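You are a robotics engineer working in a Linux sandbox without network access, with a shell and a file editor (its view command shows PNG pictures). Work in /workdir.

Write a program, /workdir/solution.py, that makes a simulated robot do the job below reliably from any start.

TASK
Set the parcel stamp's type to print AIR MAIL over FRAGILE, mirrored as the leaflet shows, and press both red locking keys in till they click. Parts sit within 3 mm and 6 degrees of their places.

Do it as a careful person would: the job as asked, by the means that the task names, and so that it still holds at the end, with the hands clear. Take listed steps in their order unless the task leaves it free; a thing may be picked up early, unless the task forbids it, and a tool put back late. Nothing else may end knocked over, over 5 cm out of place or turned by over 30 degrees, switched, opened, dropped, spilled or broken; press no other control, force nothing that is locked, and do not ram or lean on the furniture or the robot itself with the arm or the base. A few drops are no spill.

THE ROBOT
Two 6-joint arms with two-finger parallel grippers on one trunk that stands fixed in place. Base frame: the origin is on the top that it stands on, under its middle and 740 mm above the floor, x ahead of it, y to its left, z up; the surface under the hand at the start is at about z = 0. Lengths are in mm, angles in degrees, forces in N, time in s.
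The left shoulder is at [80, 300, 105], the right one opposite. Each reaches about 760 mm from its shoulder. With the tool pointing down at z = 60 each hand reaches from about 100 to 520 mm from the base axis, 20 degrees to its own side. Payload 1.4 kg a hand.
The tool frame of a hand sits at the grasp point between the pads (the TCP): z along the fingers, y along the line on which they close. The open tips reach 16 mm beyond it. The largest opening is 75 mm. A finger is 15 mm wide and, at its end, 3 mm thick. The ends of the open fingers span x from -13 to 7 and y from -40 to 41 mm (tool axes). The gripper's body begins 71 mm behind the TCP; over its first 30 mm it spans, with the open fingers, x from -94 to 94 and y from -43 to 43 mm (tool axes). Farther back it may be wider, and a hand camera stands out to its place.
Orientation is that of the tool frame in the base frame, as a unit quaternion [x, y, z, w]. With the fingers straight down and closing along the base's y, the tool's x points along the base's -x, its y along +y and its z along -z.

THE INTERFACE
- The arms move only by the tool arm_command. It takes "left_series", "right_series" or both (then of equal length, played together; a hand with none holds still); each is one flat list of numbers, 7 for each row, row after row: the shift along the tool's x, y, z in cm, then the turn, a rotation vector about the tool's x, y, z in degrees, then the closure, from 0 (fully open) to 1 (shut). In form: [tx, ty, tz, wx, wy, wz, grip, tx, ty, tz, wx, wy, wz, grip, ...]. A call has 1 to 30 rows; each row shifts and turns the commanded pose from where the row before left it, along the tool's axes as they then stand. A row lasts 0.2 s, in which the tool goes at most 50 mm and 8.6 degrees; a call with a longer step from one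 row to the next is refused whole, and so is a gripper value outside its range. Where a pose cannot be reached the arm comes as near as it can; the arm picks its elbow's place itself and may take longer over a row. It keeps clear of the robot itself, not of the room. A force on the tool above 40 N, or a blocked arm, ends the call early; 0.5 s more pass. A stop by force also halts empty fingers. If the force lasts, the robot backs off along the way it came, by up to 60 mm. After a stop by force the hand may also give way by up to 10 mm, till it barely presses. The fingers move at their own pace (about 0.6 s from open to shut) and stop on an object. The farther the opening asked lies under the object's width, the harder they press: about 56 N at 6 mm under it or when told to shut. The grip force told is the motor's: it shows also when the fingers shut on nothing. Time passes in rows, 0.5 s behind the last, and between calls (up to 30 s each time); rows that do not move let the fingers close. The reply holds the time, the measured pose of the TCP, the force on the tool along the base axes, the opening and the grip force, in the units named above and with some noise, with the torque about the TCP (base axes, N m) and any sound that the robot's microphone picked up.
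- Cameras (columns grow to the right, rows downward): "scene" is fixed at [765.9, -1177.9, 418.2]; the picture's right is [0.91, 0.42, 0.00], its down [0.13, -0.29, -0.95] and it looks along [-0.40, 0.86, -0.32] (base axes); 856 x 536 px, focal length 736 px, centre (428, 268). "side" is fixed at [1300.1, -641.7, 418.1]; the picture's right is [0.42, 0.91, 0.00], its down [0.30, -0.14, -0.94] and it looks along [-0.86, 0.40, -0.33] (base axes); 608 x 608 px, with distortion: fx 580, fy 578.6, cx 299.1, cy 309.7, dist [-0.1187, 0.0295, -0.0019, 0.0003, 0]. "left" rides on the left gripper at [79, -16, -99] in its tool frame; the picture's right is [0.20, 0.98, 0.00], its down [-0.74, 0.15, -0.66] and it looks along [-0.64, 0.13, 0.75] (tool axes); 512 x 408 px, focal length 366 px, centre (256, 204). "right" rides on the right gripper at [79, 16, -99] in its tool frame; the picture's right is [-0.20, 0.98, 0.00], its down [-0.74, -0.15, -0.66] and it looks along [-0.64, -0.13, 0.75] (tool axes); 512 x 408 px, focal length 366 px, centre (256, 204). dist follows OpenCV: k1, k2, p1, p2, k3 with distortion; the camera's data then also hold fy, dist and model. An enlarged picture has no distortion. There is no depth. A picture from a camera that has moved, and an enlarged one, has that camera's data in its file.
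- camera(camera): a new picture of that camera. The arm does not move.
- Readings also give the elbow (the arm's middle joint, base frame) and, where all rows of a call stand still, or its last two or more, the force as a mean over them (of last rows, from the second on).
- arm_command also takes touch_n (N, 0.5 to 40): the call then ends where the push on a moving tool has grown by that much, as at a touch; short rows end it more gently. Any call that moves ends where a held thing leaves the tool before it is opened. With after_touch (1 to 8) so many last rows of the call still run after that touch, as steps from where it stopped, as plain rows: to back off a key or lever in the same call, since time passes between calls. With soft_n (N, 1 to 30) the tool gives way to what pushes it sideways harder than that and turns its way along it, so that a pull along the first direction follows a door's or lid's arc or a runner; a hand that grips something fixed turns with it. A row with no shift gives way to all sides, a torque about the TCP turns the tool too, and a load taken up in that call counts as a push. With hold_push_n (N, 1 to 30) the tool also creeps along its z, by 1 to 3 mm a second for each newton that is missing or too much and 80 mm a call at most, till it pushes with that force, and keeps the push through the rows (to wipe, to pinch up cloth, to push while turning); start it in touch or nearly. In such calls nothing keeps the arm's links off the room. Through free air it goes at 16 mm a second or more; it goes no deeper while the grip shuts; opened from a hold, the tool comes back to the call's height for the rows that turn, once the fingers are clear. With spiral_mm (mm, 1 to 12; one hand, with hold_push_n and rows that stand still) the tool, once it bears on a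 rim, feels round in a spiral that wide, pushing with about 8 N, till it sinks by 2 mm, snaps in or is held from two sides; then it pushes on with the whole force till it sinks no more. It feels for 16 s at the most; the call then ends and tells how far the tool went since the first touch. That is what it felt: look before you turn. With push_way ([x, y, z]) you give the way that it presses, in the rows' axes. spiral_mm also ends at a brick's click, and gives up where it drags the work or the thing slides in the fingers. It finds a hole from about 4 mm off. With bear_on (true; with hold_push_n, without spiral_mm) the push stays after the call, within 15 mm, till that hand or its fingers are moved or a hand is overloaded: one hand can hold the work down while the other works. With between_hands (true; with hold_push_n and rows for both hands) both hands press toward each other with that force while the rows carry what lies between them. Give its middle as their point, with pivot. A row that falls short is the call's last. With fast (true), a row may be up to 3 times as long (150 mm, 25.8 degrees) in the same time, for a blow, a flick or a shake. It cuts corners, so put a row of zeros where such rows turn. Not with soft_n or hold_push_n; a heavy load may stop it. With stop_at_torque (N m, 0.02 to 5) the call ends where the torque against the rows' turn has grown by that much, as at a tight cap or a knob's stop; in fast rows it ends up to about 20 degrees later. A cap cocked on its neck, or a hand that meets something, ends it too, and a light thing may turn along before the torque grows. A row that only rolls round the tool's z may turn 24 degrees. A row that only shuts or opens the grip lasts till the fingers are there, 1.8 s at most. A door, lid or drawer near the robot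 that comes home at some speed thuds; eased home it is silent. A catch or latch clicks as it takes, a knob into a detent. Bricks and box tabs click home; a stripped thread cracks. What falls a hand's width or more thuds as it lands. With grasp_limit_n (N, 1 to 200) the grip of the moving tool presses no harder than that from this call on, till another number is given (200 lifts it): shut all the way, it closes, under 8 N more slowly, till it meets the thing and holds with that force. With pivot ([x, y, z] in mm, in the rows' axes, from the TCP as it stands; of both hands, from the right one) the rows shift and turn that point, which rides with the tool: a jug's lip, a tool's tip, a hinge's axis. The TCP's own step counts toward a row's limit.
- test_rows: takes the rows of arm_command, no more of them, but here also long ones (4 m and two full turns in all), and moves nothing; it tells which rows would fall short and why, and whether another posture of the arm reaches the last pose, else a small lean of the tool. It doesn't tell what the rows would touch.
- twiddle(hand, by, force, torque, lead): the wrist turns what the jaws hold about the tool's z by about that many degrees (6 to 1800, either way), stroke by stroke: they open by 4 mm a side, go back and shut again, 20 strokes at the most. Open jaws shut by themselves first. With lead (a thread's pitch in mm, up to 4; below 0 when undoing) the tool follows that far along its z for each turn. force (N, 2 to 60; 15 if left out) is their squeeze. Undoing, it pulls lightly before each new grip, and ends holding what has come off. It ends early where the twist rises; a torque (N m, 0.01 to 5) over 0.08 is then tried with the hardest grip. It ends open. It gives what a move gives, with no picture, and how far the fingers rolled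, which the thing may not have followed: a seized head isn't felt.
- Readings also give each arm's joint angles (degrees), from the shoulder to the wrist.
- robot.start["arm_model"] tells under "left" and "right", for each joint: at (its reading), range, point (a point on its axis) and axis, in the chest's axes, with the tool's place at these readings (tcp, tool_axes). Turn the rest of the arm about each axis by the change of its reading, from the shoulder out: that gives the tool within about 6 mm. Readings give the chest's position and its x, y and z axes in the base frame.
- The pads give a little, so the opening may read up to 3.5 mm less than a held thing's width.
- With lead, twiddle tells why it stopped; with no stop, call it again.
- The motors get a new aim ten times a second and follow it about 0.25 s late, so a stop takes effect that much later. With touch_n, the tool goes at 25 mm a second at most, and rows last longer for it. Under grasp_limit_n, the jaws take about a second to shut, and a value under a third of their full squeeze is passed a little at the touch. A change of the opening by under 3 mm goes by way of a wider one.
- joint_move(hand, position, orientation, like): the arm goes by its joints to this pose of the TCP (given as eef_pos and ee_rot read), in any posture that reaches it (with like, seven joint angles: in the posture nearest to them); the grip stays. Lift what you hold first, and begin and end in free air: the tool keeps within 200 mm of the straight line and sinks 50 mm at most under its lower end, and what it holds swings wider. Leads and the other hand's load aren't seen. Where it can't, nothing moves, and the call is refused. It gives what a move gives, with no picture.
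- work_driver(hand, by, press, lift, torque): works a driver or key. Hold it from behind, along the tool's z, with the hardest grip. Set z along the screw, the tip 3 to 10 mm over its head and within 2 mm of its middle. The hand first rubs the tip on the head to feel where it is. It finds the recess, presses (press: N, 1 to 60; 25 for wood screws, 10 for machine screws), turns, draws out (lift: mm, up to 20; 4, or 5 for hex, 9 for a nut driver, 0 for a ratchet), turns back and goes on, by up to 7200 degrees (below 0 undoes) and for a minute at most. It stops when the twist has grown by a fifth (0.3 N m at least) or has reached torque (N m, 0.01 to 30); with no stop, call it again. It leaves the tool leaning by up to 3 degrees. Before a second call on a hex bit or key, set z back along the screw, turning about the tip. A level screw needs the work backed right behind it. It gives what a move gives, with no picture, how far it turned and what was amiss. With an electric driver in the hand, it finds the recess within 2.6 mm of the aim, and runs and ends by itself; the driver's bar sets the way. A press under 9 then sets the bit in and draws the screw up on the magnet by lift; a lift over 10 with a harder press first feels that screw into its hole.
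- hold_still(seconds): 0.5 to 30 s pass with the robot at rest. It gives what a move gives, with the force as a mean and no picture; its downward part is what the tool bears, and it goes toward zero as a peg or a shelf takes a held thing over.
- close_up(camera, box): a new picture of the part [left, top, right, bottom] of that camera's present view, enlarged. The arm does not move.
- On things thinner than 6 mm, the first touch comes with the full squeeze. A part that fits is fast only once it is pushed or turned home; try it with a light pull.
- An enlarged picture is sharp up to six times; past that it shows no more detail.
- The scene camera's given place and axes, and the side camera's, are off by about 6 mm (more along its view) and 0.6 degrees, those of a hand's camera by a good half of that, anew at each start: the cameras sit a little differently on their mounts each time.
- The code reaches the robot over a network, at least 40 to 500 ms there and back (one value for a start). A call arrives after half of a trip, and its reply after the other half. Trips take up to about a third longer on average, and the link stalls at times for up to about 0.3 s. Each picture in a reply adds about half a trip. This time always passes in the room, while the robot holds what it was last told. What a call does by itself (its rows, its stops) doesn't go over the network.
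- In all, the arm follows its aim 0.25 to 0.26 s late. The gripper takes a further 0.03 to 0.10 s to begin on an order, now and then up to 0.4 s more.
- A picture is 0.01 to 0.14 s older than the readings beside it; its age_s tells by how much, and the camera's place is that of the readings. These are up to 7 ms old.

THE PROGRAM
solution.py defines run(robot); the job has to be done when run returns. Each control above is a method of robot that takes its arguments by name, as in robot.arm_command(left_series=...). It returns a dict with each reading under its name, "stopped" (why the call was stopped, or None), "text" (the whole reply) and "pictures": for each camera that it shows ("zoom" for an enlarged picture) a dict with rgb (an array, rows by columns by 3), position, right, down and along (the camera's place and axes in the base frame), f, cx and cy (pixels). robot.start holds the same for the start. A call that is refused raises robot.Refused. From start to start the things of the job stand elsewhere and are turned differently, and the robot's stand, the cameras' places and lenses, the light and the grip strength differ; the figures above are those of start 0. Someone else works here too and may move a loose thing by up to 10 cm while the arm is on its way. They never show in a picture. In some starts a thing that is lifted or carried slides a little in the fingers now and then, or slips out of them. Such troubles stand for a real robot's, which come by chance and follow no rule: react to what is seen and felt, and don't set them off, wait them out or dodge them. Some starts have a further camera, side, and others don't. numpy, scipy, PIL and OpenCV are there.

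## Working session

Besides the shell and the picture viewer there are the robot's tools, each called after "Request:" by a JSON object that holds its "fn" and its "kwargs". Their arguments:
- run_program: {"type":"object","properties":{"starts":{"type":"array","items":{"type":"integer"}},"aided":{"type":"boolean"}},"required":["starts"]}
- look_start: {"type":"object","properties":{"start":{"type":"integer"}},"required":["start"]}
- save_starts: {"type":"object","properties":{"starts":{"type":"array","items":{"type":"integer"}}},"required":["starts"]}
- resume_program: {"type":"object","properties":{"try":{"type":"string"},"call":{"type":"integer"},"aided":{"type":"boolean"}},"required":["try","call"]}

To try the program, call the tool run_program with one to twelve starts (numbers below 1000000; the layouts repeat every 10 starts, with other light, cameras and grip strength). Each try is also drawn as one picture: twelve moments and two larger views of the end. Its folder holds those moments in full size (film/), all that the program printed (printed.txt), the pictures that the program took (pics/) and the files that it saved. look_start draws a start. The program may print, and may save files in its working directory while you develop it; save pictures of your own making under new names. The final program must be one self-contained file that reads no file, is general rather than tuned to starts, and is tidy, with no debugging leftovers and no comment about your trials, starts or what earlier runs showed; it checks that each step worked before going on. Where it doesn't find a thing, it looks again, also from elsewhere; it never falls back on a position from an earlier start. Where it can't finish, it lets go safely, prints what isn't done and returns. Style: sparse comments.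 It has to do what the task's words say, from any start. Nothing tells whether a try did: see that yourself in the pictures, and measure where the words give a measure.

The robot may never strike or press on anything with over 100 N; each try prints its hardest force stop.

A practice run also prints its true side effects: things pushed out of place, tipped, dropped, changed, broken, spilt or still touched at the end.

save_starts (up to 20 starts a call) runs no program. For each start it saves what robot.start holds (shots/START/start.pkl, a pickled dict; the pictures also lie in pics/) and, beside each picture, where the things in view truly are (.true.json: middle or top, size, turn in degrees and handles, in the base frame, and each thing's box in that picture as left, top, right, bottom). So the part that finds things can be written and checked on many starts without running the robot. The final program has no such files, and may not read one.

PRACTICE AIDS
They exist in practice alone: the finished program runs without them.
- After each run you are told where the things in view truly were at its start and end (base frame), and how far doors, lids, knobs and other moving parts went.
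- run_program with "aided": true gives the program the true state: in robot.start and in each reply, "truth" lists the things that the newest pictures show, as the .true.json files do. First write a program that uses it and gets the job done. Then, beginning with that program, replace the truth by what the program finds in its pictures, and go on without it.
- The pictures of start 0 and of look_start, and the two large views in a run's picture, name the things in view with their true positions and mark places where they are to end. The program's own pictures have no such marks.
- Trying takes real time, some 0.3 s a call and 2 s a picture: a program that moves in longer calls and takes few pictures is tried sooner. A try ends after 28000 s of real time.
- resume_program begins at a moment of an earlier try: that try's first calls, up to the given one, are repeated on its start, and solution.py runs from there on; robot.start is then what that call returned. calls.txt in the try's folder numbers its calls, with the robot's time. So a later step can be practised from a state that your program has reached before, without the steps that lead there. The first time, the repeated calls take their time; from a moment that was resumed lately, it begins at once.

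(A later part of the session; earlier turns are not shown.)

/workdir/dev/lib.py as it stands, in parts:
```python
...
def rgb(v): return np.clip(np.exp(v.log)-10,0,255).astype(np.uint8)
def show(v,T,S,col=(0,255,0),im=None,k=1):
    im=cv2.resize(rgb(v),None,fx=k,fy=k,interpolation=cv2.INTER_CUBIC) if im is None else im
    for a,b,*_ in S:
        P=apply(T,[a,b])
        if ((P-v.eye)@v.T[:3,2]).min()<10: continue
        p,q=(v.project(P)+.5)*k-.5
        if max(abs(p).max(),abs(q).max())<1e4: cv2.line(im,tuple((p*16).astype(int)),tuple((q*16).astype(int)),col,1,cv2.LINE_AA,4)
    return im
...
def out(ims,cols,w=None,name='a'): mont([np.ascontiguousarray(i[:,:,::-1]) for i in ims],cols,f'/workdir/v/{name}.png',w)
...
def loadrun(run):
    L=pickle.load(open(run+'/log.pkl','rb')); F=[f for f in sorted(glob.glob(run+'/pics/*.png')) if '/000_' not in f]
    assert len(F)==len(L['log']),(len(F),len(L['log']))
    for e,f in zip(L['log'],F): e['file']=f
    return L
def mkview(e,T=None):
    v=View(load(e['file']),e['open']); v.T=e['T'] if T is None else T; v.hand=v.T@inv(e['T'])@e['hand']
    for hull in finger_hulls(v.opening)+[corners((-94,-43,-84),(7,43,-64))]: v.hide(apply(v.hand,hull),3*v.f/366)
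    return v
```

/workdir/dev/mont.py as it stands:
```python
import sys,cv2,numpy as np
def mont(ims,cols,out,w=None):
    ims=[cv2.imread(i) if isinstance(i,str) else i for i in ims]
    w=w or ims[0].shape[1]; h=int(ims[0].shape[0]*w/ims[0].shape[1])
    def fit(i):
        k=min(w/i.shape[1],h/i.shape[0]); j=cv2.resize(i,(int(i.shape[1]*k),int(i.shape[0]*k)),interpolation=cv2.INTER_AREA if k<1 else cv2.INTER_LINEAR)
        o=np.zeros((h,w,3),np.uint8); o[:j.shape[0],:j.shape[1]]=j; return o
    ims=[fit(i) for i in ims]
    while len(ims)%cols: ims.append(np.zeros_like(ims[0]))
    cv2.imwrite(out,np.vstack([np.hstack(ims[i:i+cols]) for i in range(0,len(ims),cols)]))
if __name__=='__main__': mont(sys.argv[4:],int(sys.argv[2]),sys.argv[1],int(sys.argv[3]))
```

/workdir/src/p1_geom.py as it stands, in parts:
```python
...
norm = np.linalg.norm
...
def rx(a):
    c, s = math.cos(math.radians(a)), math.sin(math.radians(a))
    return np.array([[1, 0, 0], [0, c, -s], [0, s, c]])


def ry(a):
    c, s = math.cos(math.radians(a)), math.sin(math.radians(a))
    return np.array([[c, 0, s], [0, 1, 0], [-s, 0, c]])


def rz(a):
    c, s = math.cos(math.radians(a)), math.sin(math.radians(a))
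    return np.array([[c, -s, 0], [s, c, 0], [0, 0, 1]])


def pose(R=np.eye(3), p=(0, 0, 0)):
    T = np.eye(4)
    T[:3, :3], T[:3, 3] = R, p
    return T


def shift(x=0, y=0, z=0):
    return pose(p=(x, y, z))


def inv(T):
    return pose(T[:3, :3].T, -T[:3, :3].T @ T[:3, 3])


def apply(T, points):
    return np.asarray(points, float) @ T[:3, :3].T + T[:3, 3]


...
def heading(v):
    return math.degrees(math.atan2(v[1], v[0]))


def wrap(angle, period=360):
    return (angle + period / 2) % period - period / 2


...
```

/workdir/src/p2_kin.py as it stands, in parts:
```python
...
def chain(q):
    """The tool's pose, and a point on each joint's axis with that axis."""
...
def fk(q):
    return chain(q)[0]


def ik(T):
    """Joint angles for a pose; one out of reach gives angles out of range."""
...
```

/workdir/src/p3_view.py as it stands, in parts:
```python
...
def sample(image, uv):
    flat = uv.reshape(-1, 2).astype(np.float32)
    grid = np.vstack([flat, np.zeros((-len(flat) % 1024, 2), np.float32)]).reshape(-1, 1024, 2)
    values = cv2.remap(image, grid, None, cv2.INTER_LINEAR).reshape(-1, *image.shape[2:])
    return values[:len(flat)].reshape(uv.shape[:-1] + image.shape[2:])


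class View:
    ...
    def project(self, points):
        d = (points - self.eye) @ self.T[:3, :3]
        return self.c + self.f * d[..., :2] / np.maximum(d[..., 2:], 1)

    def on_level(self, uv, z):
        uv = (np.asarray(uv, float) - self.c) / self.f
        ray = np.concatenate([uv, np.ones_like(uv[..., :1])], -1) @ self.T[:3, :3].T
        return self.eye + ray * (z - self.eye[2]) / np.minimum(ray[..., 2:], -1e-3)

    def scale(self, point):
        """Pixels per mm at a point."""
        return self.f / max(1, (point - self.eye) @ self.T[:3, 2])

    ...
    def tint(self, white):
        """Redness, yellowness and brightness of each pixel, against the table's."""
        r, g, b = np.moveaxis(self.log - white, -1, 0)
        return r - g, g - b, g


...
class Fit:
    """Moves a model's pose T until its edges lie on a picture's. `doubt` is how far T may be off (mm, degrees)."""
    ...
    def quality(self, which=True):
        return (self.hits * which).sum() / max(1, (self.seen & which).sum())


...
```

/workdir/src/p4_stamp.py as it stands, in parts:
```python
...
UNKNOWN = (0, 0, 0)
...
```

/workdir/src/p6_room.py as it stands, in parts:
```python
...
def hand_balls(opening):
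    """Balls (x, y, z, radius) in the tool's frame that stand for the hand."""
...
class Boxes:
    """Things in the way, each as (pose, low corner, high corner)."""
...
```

View /workdir/v/a.png

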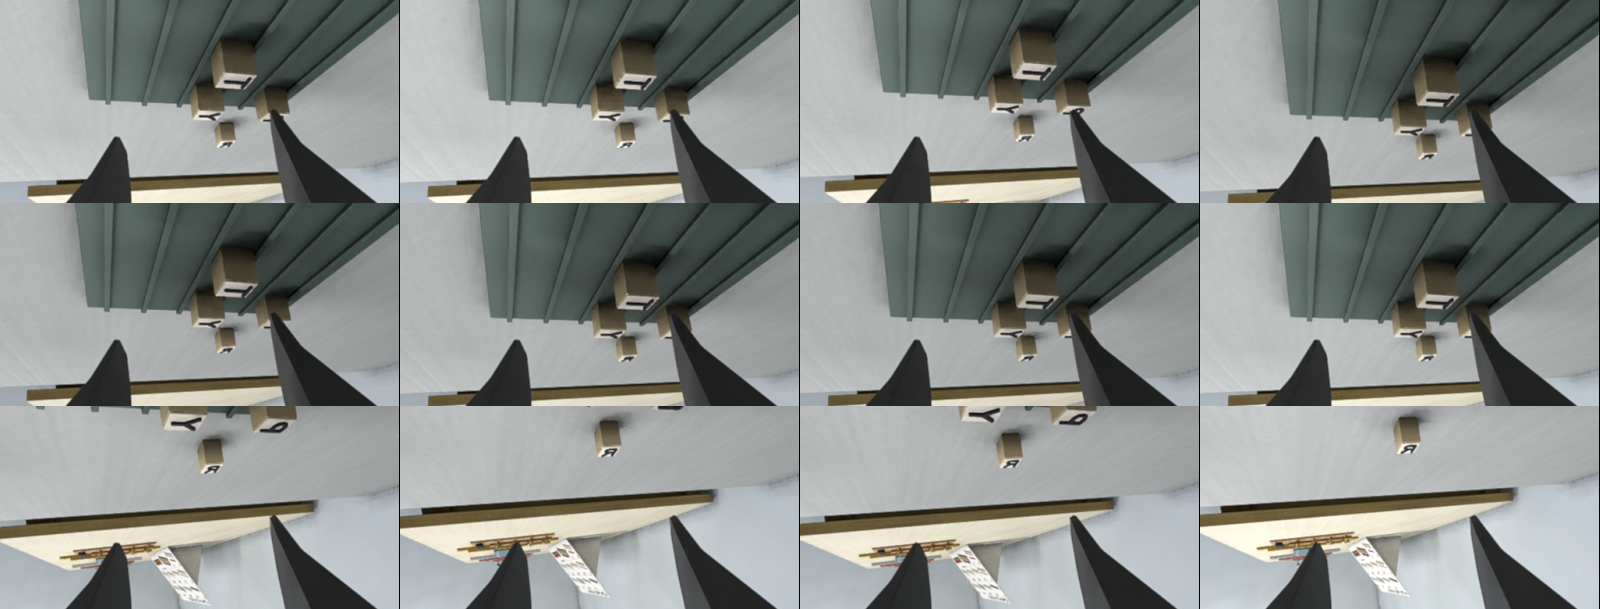

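```bash
cd /workdir/dev; cat > t_reach.py <<'E'
from lib import *
B=Boxes([(shift(-2000),(0,0,0),(1,1,1))]); balls=hand_balls(34)
for q3 in (18,25,32,40):
    best={}
    for pitch in np.arange(-80,-30,2.):
      for lean in range(-60,61,10):
        for roll in range(-110,111,5):
            T0=fk(np.array([0,60,q3,pitch+120-q3,90+lean,roll])); R=T0[:3,:3]; sl=abs(math.degrees(math.asin(R[2,1])))
            if sl>42: continue
            for h in (13,):
                # tip point at height h
                tip=R@[1.5,0,14]; kn=T0[:3,3]+tip-chain(np.array([0,60,q3,pitch+120-q3,90+lean,roll]))[1][3]
                zk=h-kn[2]-105; span=math.sqrt(264**2+252.2**2+2*264*252.2*math.cos(math.radians(q3-13.76))); r=math.hypot(20+math.sqrt(span**2-zk**2)+kn[0],kn[1])
                P=(balls[:,:3]-[1.5,0,14])@R.T; low=(P[:,2]+h-balls[:,3]).min()
                if low<1.5: continue
                k=int(sl//10)
                if r>best.get(k,(0,))[0]: best[k]=(round(r),pitch,lean,roll,round(low,1),round(wrap(heading(R[:,1])-90,180)))
    print(q3,sorted(best.items()))
E
python3 t_reach.py | sed 's/np.float64//g'
```

```text
18 [(0, (701, (-52.0), 10, 20, (4.1), -20)), (1, (716, (-56.0), 0, 20, (1.8), -12)), (2, (649, (-40.0), 10, -20, (1.5), 10))]
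25 [(0, (698, (-52.0), 10, 20, (4.1), -20)), (1, (714, (-56.0), 0, 20, (1.8), -12)), (2, (647, (-40.0), -10, 20, (1.5), -10))]
32 [(0, (694, (-52.0), 10, 20, (4.1), -20)), (1, (710, (-56.0), 0, 20, (1.8), -12)), (2, (643, (-40.0), -10, 20, (1.5), -10))]
40 [(0, (687, (-52.0), 10, 20, (4.1), -20)), (1, (702, (-56.0), 0, 20, (1.8), -12)), (2, (636, (-40.0), -10, 20, (1.5), -10))]
```

```bash
cd /workdir/src; cat > p5_parts.py <<'E'


# ---------------------------------------------------------------- type blocks and keys

# A part's frame lies in the middle of its body: x along the row, y toward its letter's head, z out of its face.
KEY, BLANK = "key", "blank"
TYPE_SIZE, KEY_SIZE, LETTER_RISE = np.array([16., 20, 21]), np.array([14., 20, 20]), 2
BEVEL = .15
STROKES = {}


def size_of(kind):
    return KEY_SIZE if kind == KEY else TYPE_SIZE


def face_corners(size, axis, side):
    return np.roll([(side, -1, -1), (side, 1, -1), (side, 1, 1), (side, -1, 1)], axis, 1) * size / 2


def facing_sides(size, eye, least=0.):
    return [(axis, side) for axis in range(3) for side in (-1, 1) if side * eye[axis] - size[axis] / 2 > least * norm(eye)]


def cuboid_edges(size):
    def edges(eye):
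        wide, found = facing_sides(size, eye, .12), []
        for (a, s), (b, t) in itertools.combinations(itertools.product(range(3), (-1, 1)), 2):
            if a != b and ((a, s) in wide or (b, t) in wide):
                middle = np.eye(3)[a] * s * (size[a] / 2 - BEVEL) + np.eye(3)[b] * t * (size[b] / 2 - BEVEL)
                along = np.eye(3)[3 - a - b] * (size / 2 - 1.2)
                found.append((middle - along, middle + along, UNKNOWN))
        return np.array(found, float)
    return edges


def part_colours(view, white):
    """How much each pixel looks like a block's bare side, and like a key."""
    red, yellow, _ = view.tint(white)
    tan = np.clip((yellow - .07) / .08, 0, 1) * np.clip((.6 * yellow + .08 - red) / .06, 0, 1)
    return tan, np.clip((red - abs(yellow) - .3) / .15, 0, 1)


class Part:
    """A block or key; `kind` is None for a block that has shown no letter yet."""

    def __init__(self, kind, T):
        self.kind, self.T = kind, T

    @property
    def size(self):
        return size_of(self.kind)

    @property
    def place(self):
        return self.T[:3, 3]

    def box(self):
        return self.T, -self.size / 2, self.size / 2 + (0, 0, 0 if self.kind in (KEY, BLANK) else LETTER_RISE)

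    def corners(self):
        return apply(self.T, corners(*self.box()[1:]))


def paint(canvas, uv, value):
    cv2.fillConvexPoly(canvas, (uv * 16).round().astype(np.int32), value, shift=4)


def colour_pattern(uv_of, shape, size, eye, lettered):
    """Weights that reward a part's colour on its bare faces and count it against the letter's face and the rim."""
    pattern = np.zeros(shape, np.float32)
    paint(pattern, cv2.convexHull(uv_of(corners(-size / 2 - 1.5, size / 2 + 1.5)).astype(np.float32))[:, 0], -.5)
    for face in facing_sides(size, eye):
        paint(pattern, uv_of(face_corners(size, *face)), -1 if lettered and face == (2, 1) else 2)
    return pattern


def rough_poses(view, colour, seed, level, is_key, reach):
    """Poses (with whether a letter shows) of a part resting at some level near a point, by its colour alone."""
    size, fine, half = size_of(KEY if is_key else None), 1.7, 36
    middle = view.project(seed)
    seed = view.on_level(middle, level + 10)
    ratio, span = view.scale(seed) / fine, half + int(reach * fine)
    grid = middle + np.moveaxis(np.mgrid[-span:span + 1, -span:span + 1][::-1], 0, -1) * ratio
    patch = .5 + sample(cv2.GaussianBlur((colour - .5) * view.free, (0, 0), ratio / 2), grid)
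    rests = [(np.eye(3), False, 180), (ry(90), False, 90 if is_key else 180)]
    if not is_key:
        rests += [(rx(90), False, 180), (np.eye(3), True, 180), (ry(90), True, 360), (rx(90), True, 360)]
    found = []
    for rest, lettered, period in rests:
        tries = []
        for turn in np.arange(0, period, 7.5):
            T = pose(rz(turn) @ rest, seed)
            eye = apply(inv(T), view.eye)
            if lettered and (2, 1) not in facing_sides(size, eye):
                continue
            pattern = colour_pattern(lambda points: half + (view.project(apply(T, points)) - middle) / ratio,
                                     (2 * half + 1,) * 2, size, eye, lettered)
            _, score, _, at = cv2.minMaxLoc(cv2.matchTemplate(patch, pattern, cv2.TM_CCORR) - float((pattern == 2).sum()))
            T[:3, 3] = view.on_level(middle + (np.array(at) + half - span) * ratio, level + abs(rest[2]) @ size / 2)
            tries.append((score, turn, T))
        tries.sort(key=lambda t: -t[0])
        others = [t for t in tries if abs(wrap(t[1] - tries[0][1], period)) > 25]
        found += [(score, T, lettered) for score, _, T in tries[:1] + others[:1]]
    best = max(score for score, _, _ in found)
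    return [(T, lettered) for score, T, lettered in found if score > max(0, .7 * best - 30)]


def colour_match(view, colour, T, size, lettered):
    pattern = colour_pattern(lambda points: view.project(apply(T, points)), colour.shape, size,
                             apply(inv(T), view.eye), lettered) * view.free
    bare = (pattern == 2).sum()
    return ((pattern * colour).sum() - bare) / (bare + 15 * view.scale(T[:3, 3]) ** 2)


def face_picture(view, T):
    """The brightness of a block's face at the letter's height, four pixels to the mm, x to the right and y up."""
    y, x = np.mgrid[9.5:-9.6:-.25, -7.5:7.6:.25]
    return sample(view.log[..., 1], view.project(apply(T, np.dstack([x, y, 0 * x + TYPE_SIZE[2] / 2 + LETTER_RISE / 2]))))


def fit_cuboid(view, T, size):
    px = view.scale(T[:3, 3])
    return Fit(view, T, cuboid_edges(size), [max(2, px * mm) for mm in (2, 1.3, .8, .5, .4)], 1.2,
               (8, 8, 5, 1.2, 1.2, 8), near=max(1, .25 * px))
E
cd ../dev; cat > t_blk.py <<'E'
from lib import *
def items(runs):
    for run in runs:
        L=loadrun(run)
        for e in L['log']:
            if isinstance(e['tag'],dict) and ik(e['hand'])[2]>30: yield L,e
if __name__=='__main__':
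  ims=[]; faces=[]
  for L,e in items(sorted(glob.glob('../runs/012_start2?'))):
    t=e['tag']; v=mkview(e); key='key' in t['name']; col=part_colours(v,L['white'])[key]; t0=time.time()
    m=(col>.5).astype(np.uint8); n,lab,st,ce=cv2.connectedComponentsWithStats(m); ce=ce[1:][st[1:,4]>300]; uv=ce[norm(ce-v.project(np.array(t['centre'])),axis=1).argmin()]
    seed=v.on_level(uv,10); R=[]; size=size_of(KEY if key else None)
    for T,let in rough_poses(v,col,seed,0,key,14):
        f=fit_cuboid(v,T,size); R.append((f.quality()+colour_match(v,col,f.T,size,let),f.quality(),let,f.T))
    R.sort(key=lambda r:-r[0]); sc,q,let,T=R[0]; up=abs(T[2,:3]).argmax()
    print(t['name'][:9],t['tilt'],f'{v.scale(seed):.1f}',len(R),[f"{r[0]:.2f}{'xyz'[abs(r[3][2,:3]).argmax()]}{'L'*r[2]}" for r in R[:4]],f'q{q:.2f}',(T[:3,3]-t['centre']+(0,0,1.5*('letter' in t['name'] and t['tilt']==0))).round(1),round(wrap(heading(T[:,0])-t['yaw'],180)),round(math.degrees(math.acos(abs(T[2,up]))),1),f'{time.time()-t0:.1f}s')
    im=np.clip(rgb(v)*(150/np.exp(L['white'])),0,255).astype(np.uint8); show(v,T,cuboid_edges(size)(apply(inv(T),v.eye)),im=im)
    c=np.clip(v.project(T[:3,3]),110,[402,298]).astype(int); ims.append(im[c[1]-110:c[1]+110,c[0]-110:c[0]+110])
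    if let:
        if abs(wrap(heading(T[:,0])-t['yaw']))>90: T=T@pose(rz(180))
        faces.append((t['name'][7],face_picture(v,T)))
  out(ims,8); pickle.dump(faces,open('/tmp/faces.pkl','wb'))
E
python3 t_blk.py
```

```text
blank typ 0 4.9 10 ['1.80z', '1.68y', '1.27x', '1.21x'] q0.93 [18.1 -5.6  1.7] 0 2.0 1.8s
letter r  0 5.5 2 ['1.49zL', '1.09zL'] q0.68 [18.9 -7.8  2.6] 0 1.0 1.3s
letter i  0 4.8 3 ['1.65zL', '1.38zL', '0.75xL'] q0.80 [31.  -5.1 11.3] 0 1.7 1.4s
locking k 0 5.3 4 ['1.42z', '0.90z', '0.86x', '0.79x'] q0.76 [18.7 -4.9  0.5] 0 2.0 0.5s
letter i  0 5.2 2 ['1.60zL', '1.10zL'] q0.78 [19.8 -3.9 -1.4] -1 0.6 1.3s
letter g  0 5.3 4 ['1.74zL', '1.13yL', '1.13zL', '0.89xL'] q0.86 [21.  -2.3 -2.7] 0 0.4 2.2s
letter i  0 5.1 2 ['1.71zL', '1.12zL'] q0.91 [13.1 -0.6  3.5] 0 1.2 1.8s
letter a  0 5.4 2 ['1.60zL', '1.27zL'] q0.82 [17.5 -0.8  3. ] 0 0.9 2.0s
letter a  0 5.0 2 ['1.67zL', '1.13zL'] q0.83 [17.3  0.2  5.4] 0 1.6 1.6s
letter e  0 5.3 2 ['1.70zL', '1.10zL'] q0.90 [16.3  0.8  6.3] -1 0.7 1.5s
locking k 0 5.4 4 ['1.41z', '1.11x', '0.94z', '0.90x'] q0.65 [ 2.6 -2.5 -1.2] 0 3.4 0.5s
letter r  0 5.6 2 ['1.55zL', '1.17zL'] q0.83 [-2.9  2.4  1. ] 0 1.2 1.4s
letter l  90 5.4 10 ['1.56x', '1.49x', '1.30y', '1.25xL'] q0.76 [-1.9  3.3  6.1] 14 2.9 1.7s
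letter m  90 5.6 10 ['1.70x', '1.51z', '1.45y', '1.40x'] q0.82 [-1.4  6.   4.1] 45 1.1 1.9s
blank typ 0 5.2 10 ['1.62z', '1.54y', '1.17x', '1.17yL'] q0.80 [-4.   3.6  5.7] 0 1.8 2.4s
letter i  0 5.6 2 ['1.63zL', '1.29zL'] q0.78 [-3.5  3.6 -1.3] 0 0.2 1.3s
letter a  0 5.5 2 ['1.52zL', '1.12zL'] q0.77 [-5.3  4.7  1.1] 0 0.7 1.3s
letter e  0 5.6 2 ['1.58zL', '1.17zL'] q0.71 [-2.9  7.7  0.6] 1 0.7 1.5s
letter g  90 5.6 10 ['1.57z', '1.56y', '1.23xL', '1.20yL'] q0.67 [-9.2  5.4  3.8] 1 1.3 1.9s
letter a  0 5.4 4 ['1.54zL', '1.05zL', '0.82x', '0.82x'] q0.64 [-4.1  9.1  1.3] 0 1.4 1.4s
letter f  0 5.5 3 ['1.58zL', '1.33zL', '0.85xL'] q0.70 [-6.1 10.2  1.8] 1 1.7 1.4s
locking k 3 5.1 4 ['1.69z', '1.21x', '1.17x', '1.13z'] q0.80 [ 23.  -10.8  -4.2] -1 3.3 0.5s
blank typ 0 5.0 10 ['1.69z', '1.61y', '1.19yL', '1.11x'] q0.88 [18.3  0.9  1.7] 1 0.8 1.6s
letter l  0 5.2 2 ['1.68zL', '1.15zL'] q0.88 [20.6  0.4 -0.7] 1 1.0 1.5s
letter g  0 5.1 2 ['1.69zL', '1.23zL'] q0.79 [25.9  2.8  0. ] -1 1.1 1.6s
letter r  0 5.4 2 ['1.60zL', '1.29zL'] q0.84 [21.4  0.9 -0.2] 0 1.6 1.4s
letter e  0 5.4 2 ['1.68zL', '1.22zL'] q0.85 [23.   3.9 -2.2] 1 0.6 1.3s
letter i  0 5.3 3 ['1.75zL', '1.30zL', '0.74xL'] q0.88 [21.8  6.2  1.1] 1 0.2 0.9s
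letter i  0 5.2 2 ['1.69zL', '1.27zL'] q0.90 [20.3  5.4 -0.3] 1 1.4 0.9s
letter a  0 5.3 2 ['1.54zL', '1.23zL'] q0.83 [19.6  6.2 -1.1] 1 1.5 1.1s
letter a  0 5.0 2 ['1.61zL', '1.17zL'] q0.76 [20.5  8.6  3.3] 1 0.9 1.1s
letter a  0 5.0 7 ['1.40zL', '1.24y', '1.13x', '1.13zL'] q0.55 [21.5 14.2  3.5] 7 0.3 1.1s
```

View /workdir/v/a.png

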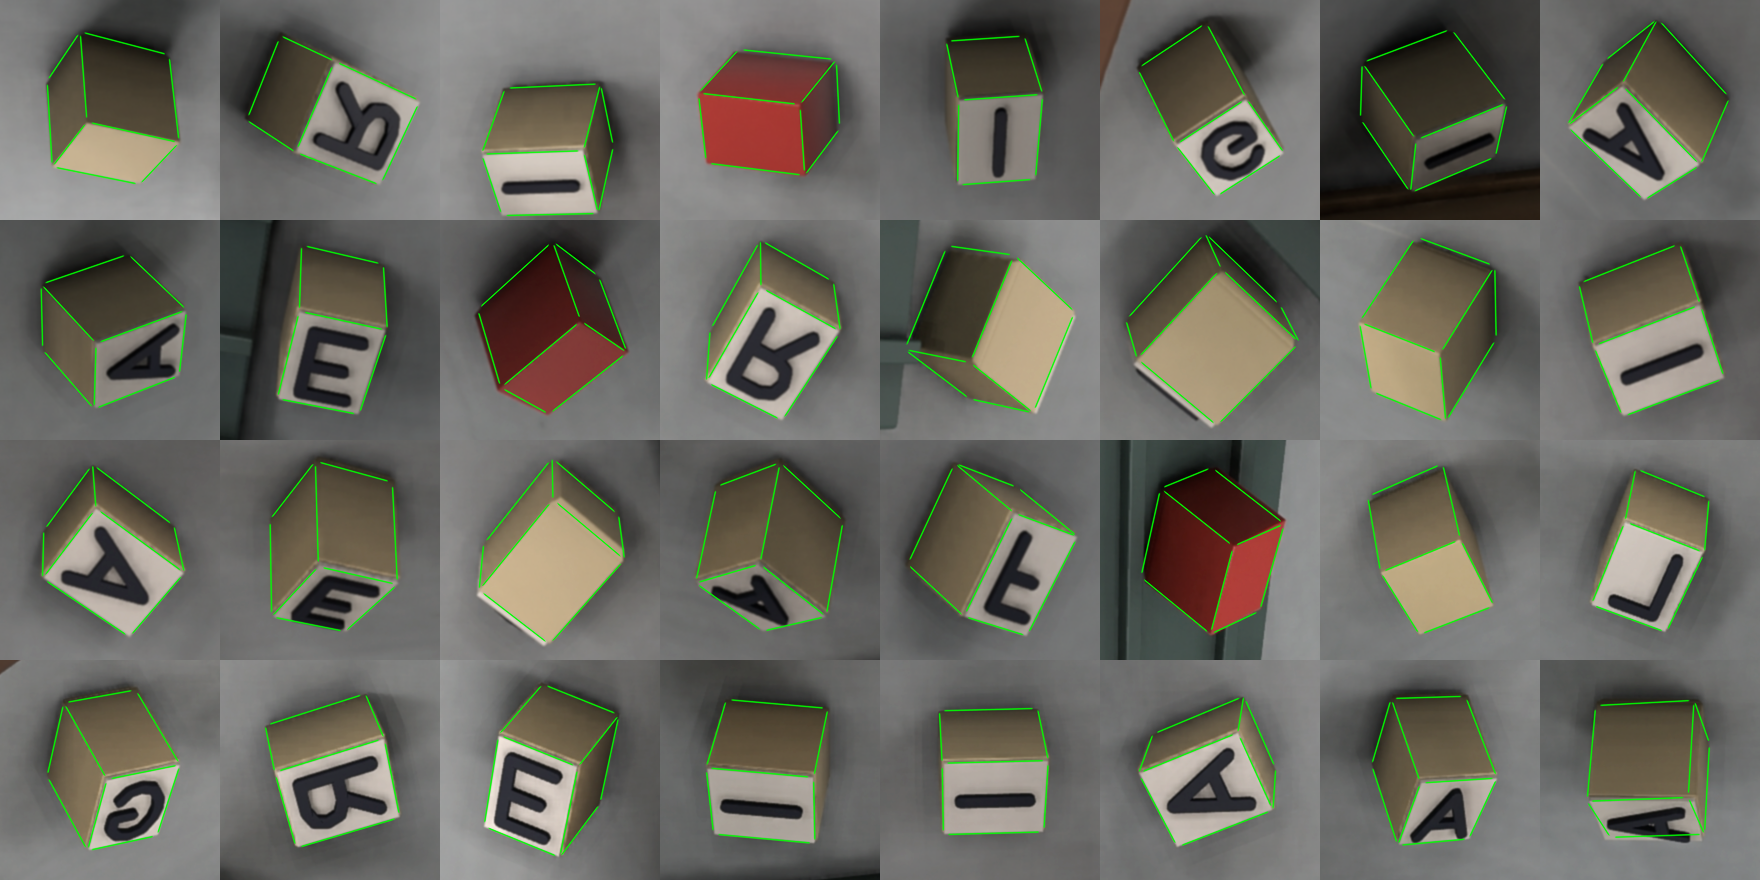

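```bash
cd /workdir; ls; ls src dev runs; wc -l src/*.py; cat src/p1*.py src/p2*.py
```

```text
dev
pics
runs
shots
solution.py
src
start0
v
dev:
armfit.py
build.py
core0.py
e2.py
e3.py
e4.py
e5.py
e6.py
e7.py
e8.py
fing.py
fing2.py
kin0.py
lib.py
mock.py
mont.py
ov.py
t1.py
t_blk.py
t_cal.py
t_cal2.py
t_cal3.py
t_dims.py
t_reach.py
util.py
vis0.py
vis1.py
vis2.py

runs:
002_start5
003_start9
004_start0
005_start0
006_start0
006_start5
007_start0
008_start0
009_start0
010_start10
010_start11
010_start12
010_start13
010_start14
010_start15
010_start16
010_start17
010_start18
010_start19
011_start10
011_start11
011_start12
011_start13
011_start14
011_start15
011_start16
011_start17
011_start18
011_start19
012_start22
012_start25
012_start29
013_start22

src:
p1_geom.py
p2_kin.py
p3_view.py
p4_stamp.py
p5_parts.py
p6_room.py
p7_arm.py
p8_scene.py
   70 src/p1_geom.py
   61 src/p2_kin.py
  163 src/p3_view.py
  162 src/p4_stamp.py
  124 src/p5_parts.py
   85 src/p6_room.py
   94 src/p7_arm.py
  146 src/p8_scene.py
  905 total
"""Sets a parcel stamp's type to AIR MAIL over FRAGILE and locks both rows, with the right arm."""
import itertools
import math

import cv2
import numpy as np
from scipy.optimize import least_squares
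from scipy.spatial.transform import Rotation

norm = np.linalg.norm


# ---------------------------------------------------------------- geometry

def rot(vector):
    return cv2.Rodrigues(np.radians(np.asarray(vector, float)))[0]


def rotvec(R):
    return np.degrees(Rotation.from_matrix(R[:3, :3]).as_rotvec())


def rx(a):
    c, s = math.cos(math.radians(a)), math.sin(math.radians(a))
    return np.array([[1, 0, 0], [0, c, -s], [0, s, c]])


def ry(a):
    c, s = math.cos(math.radians(a)), math.sin(math.radians(a))
    return np.array([[c, 0, s], [0, 1, 0], [-s, 0, c]])


def rz(a):
    c, s = math.cos(math.radians(a)), math.sin(math.radians(a))
    return np.array([[c, -s, 0], [s, c, 0], [0, 0, 1]])


def pose(R=np.eye(3), p=(0, 0, 0)):
    T = np.eye(4)
    T[:3, :3], T[:3, 3] = R, p
    return T


def shift(x=0, y=0, z=0):
    return pose(p=(x, y, z))


def inv(T):
    return pose(T[:3, :3].T, -T[:3, :3].T @ T[:3, 3])


def apply(T, points):
    return np.asarray(points, float) @ T[:3, :3].T + T[:3, 3]


def gap(A, B):
    """Distance and angle between two poses."""
    return norm(A[:3, 3] - B[:3, 3]), norm(rotvec(A[:3, :3].T @ B[:3, :3]))


def heading(v):
    return math.degrees(math.atan2(v[1], v[0]))


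def wrap(angle, period=360):
    return (angle + period / 2) % period - period / 2


def corners(lo, hi):
    return np.array(list(itertools.product(*zip(lo, hi))), float)


# ---------------------------------------------------------------- the right arm's build

BASE = np.array([60., -300, 105])
LOW = np.array([-148., -88, 17, -88, 2, -118])  # the elbow is straight at 13.8
HIGH = np.array([173., 118, 175, 88, 178, 118])
DOWN = np.diag([-1., 1, -1])
UPPER_ARM, FOREARM, WRIST_DROP = 264, np.array([245., 0, 60]), 74
WRIST_TO_TCP = np.array([44, 0, 166.3])
FULL_OPENING = 75


def chain(q):
    """The tool's pose, and a point on each joint's axis with that axis."""
    yaw = rz(q[0])
    shoulder = BASE + 20 * yaw[:, 0]
    elbow = shoulder + yaw @ ry(q[1])[:, 2] * UPPER_ARM
    knuckle = elbow + yaw @ ry(q[1] + q[2] - 90) @ FOREARM
    pitch = yaw @ ry(q[1] + q[2] + q[3] - 180)
    wrist = knuckle - WRIST_DROP * pitch[:, 2]
    R = pitch @ rx(90 - q[4]) @ rz(-q[5]) @ DOWN
    points = np.array([BASE, shoulder, elbow, knuckle, wrist, wrist])
    axes = np.array([yaw[:, 2], yaw[:, 1], yaw[:, 1], yaw[:, 1], -pitch[:, 0], R[:, 2]])
    return pose(R, wrist + R @ WRIST_TO_TCP), points, axes


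def fk(q):
    return chain(q)[0]


def ik(T):
    """Joint angles for a pose; one out of reach gives angles out of range."""
    wrist = T[:3, 3] - T[:3, :3] @ WRIST_TO_TCP - BASE
    q0 = heading(wrist)
    R = rz(-q0) @ T[:3, :3] @ DOWN
    pitch = math.atan2(R[0, 2], R[2, 2])
    r = math.hypot(*wrist[:2]) - 20 + WRIST_DROP * math.sin(pitch)
    z = wrist[2] + WRIST_DROP * math.cos(pitch)

    def angle(a, b, opposite):
        return math.degrees(math.acos(min(1, max(-1, (a * a + b * b - opposite ** 2) / (2 * a * b)))))

    span, forearm = math.hypot(r, z), math.hypot(*FOREARM)
    q1 = heading((z, r)) - angle(UPPER_ARM, span, forearm)
    q2 = 180 - angle(UPPER_ARM, forearm, span) + heading(FOREARM[::2])
    lean = math.degrees(math.asin(min(1, max(-1, R[1, 2]))))
    return np.array([q0, q1, q2, math.degrees(pitch) + 180 - q1 - q2, 90 + lean, -heading((R[1, 1], R[1, 0]))])


def polar(azimuth, radius, height, tilt=0, roll=0):
    """A tool pose about the arm's base; a positive tilt points the fingers outward."""
    turn = rz(azimuth)
    return pose(turn @ ry(-tilt) @ DOWN @ rz(roll), turn[:, 0] * radius + (*BASE[:2], height))


def finger_hulls(opening):
    tip = [(7, 0, 16), (7, 3, 16), (-4, 0, 16), (-4, 3, 16), (7, 0, -15), (7, 9, -15), (-33, 0, -15), (-33, 4, -15)]
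    root = [(7, 0, -15), (7, 9, -15), (-33, 0, -15), (7, 0, -60), (7, 24, -45), (7, 27, -60),
            (-52, 0, -35), (-52, 12, -35), (-94, 0, -51), (-94, 25, -60)]
    return [(np.array(hull) + (0, opening / 2, 0)) * (1, side, 1) for hull in (tip, root) for side in (-1, 1)]
```

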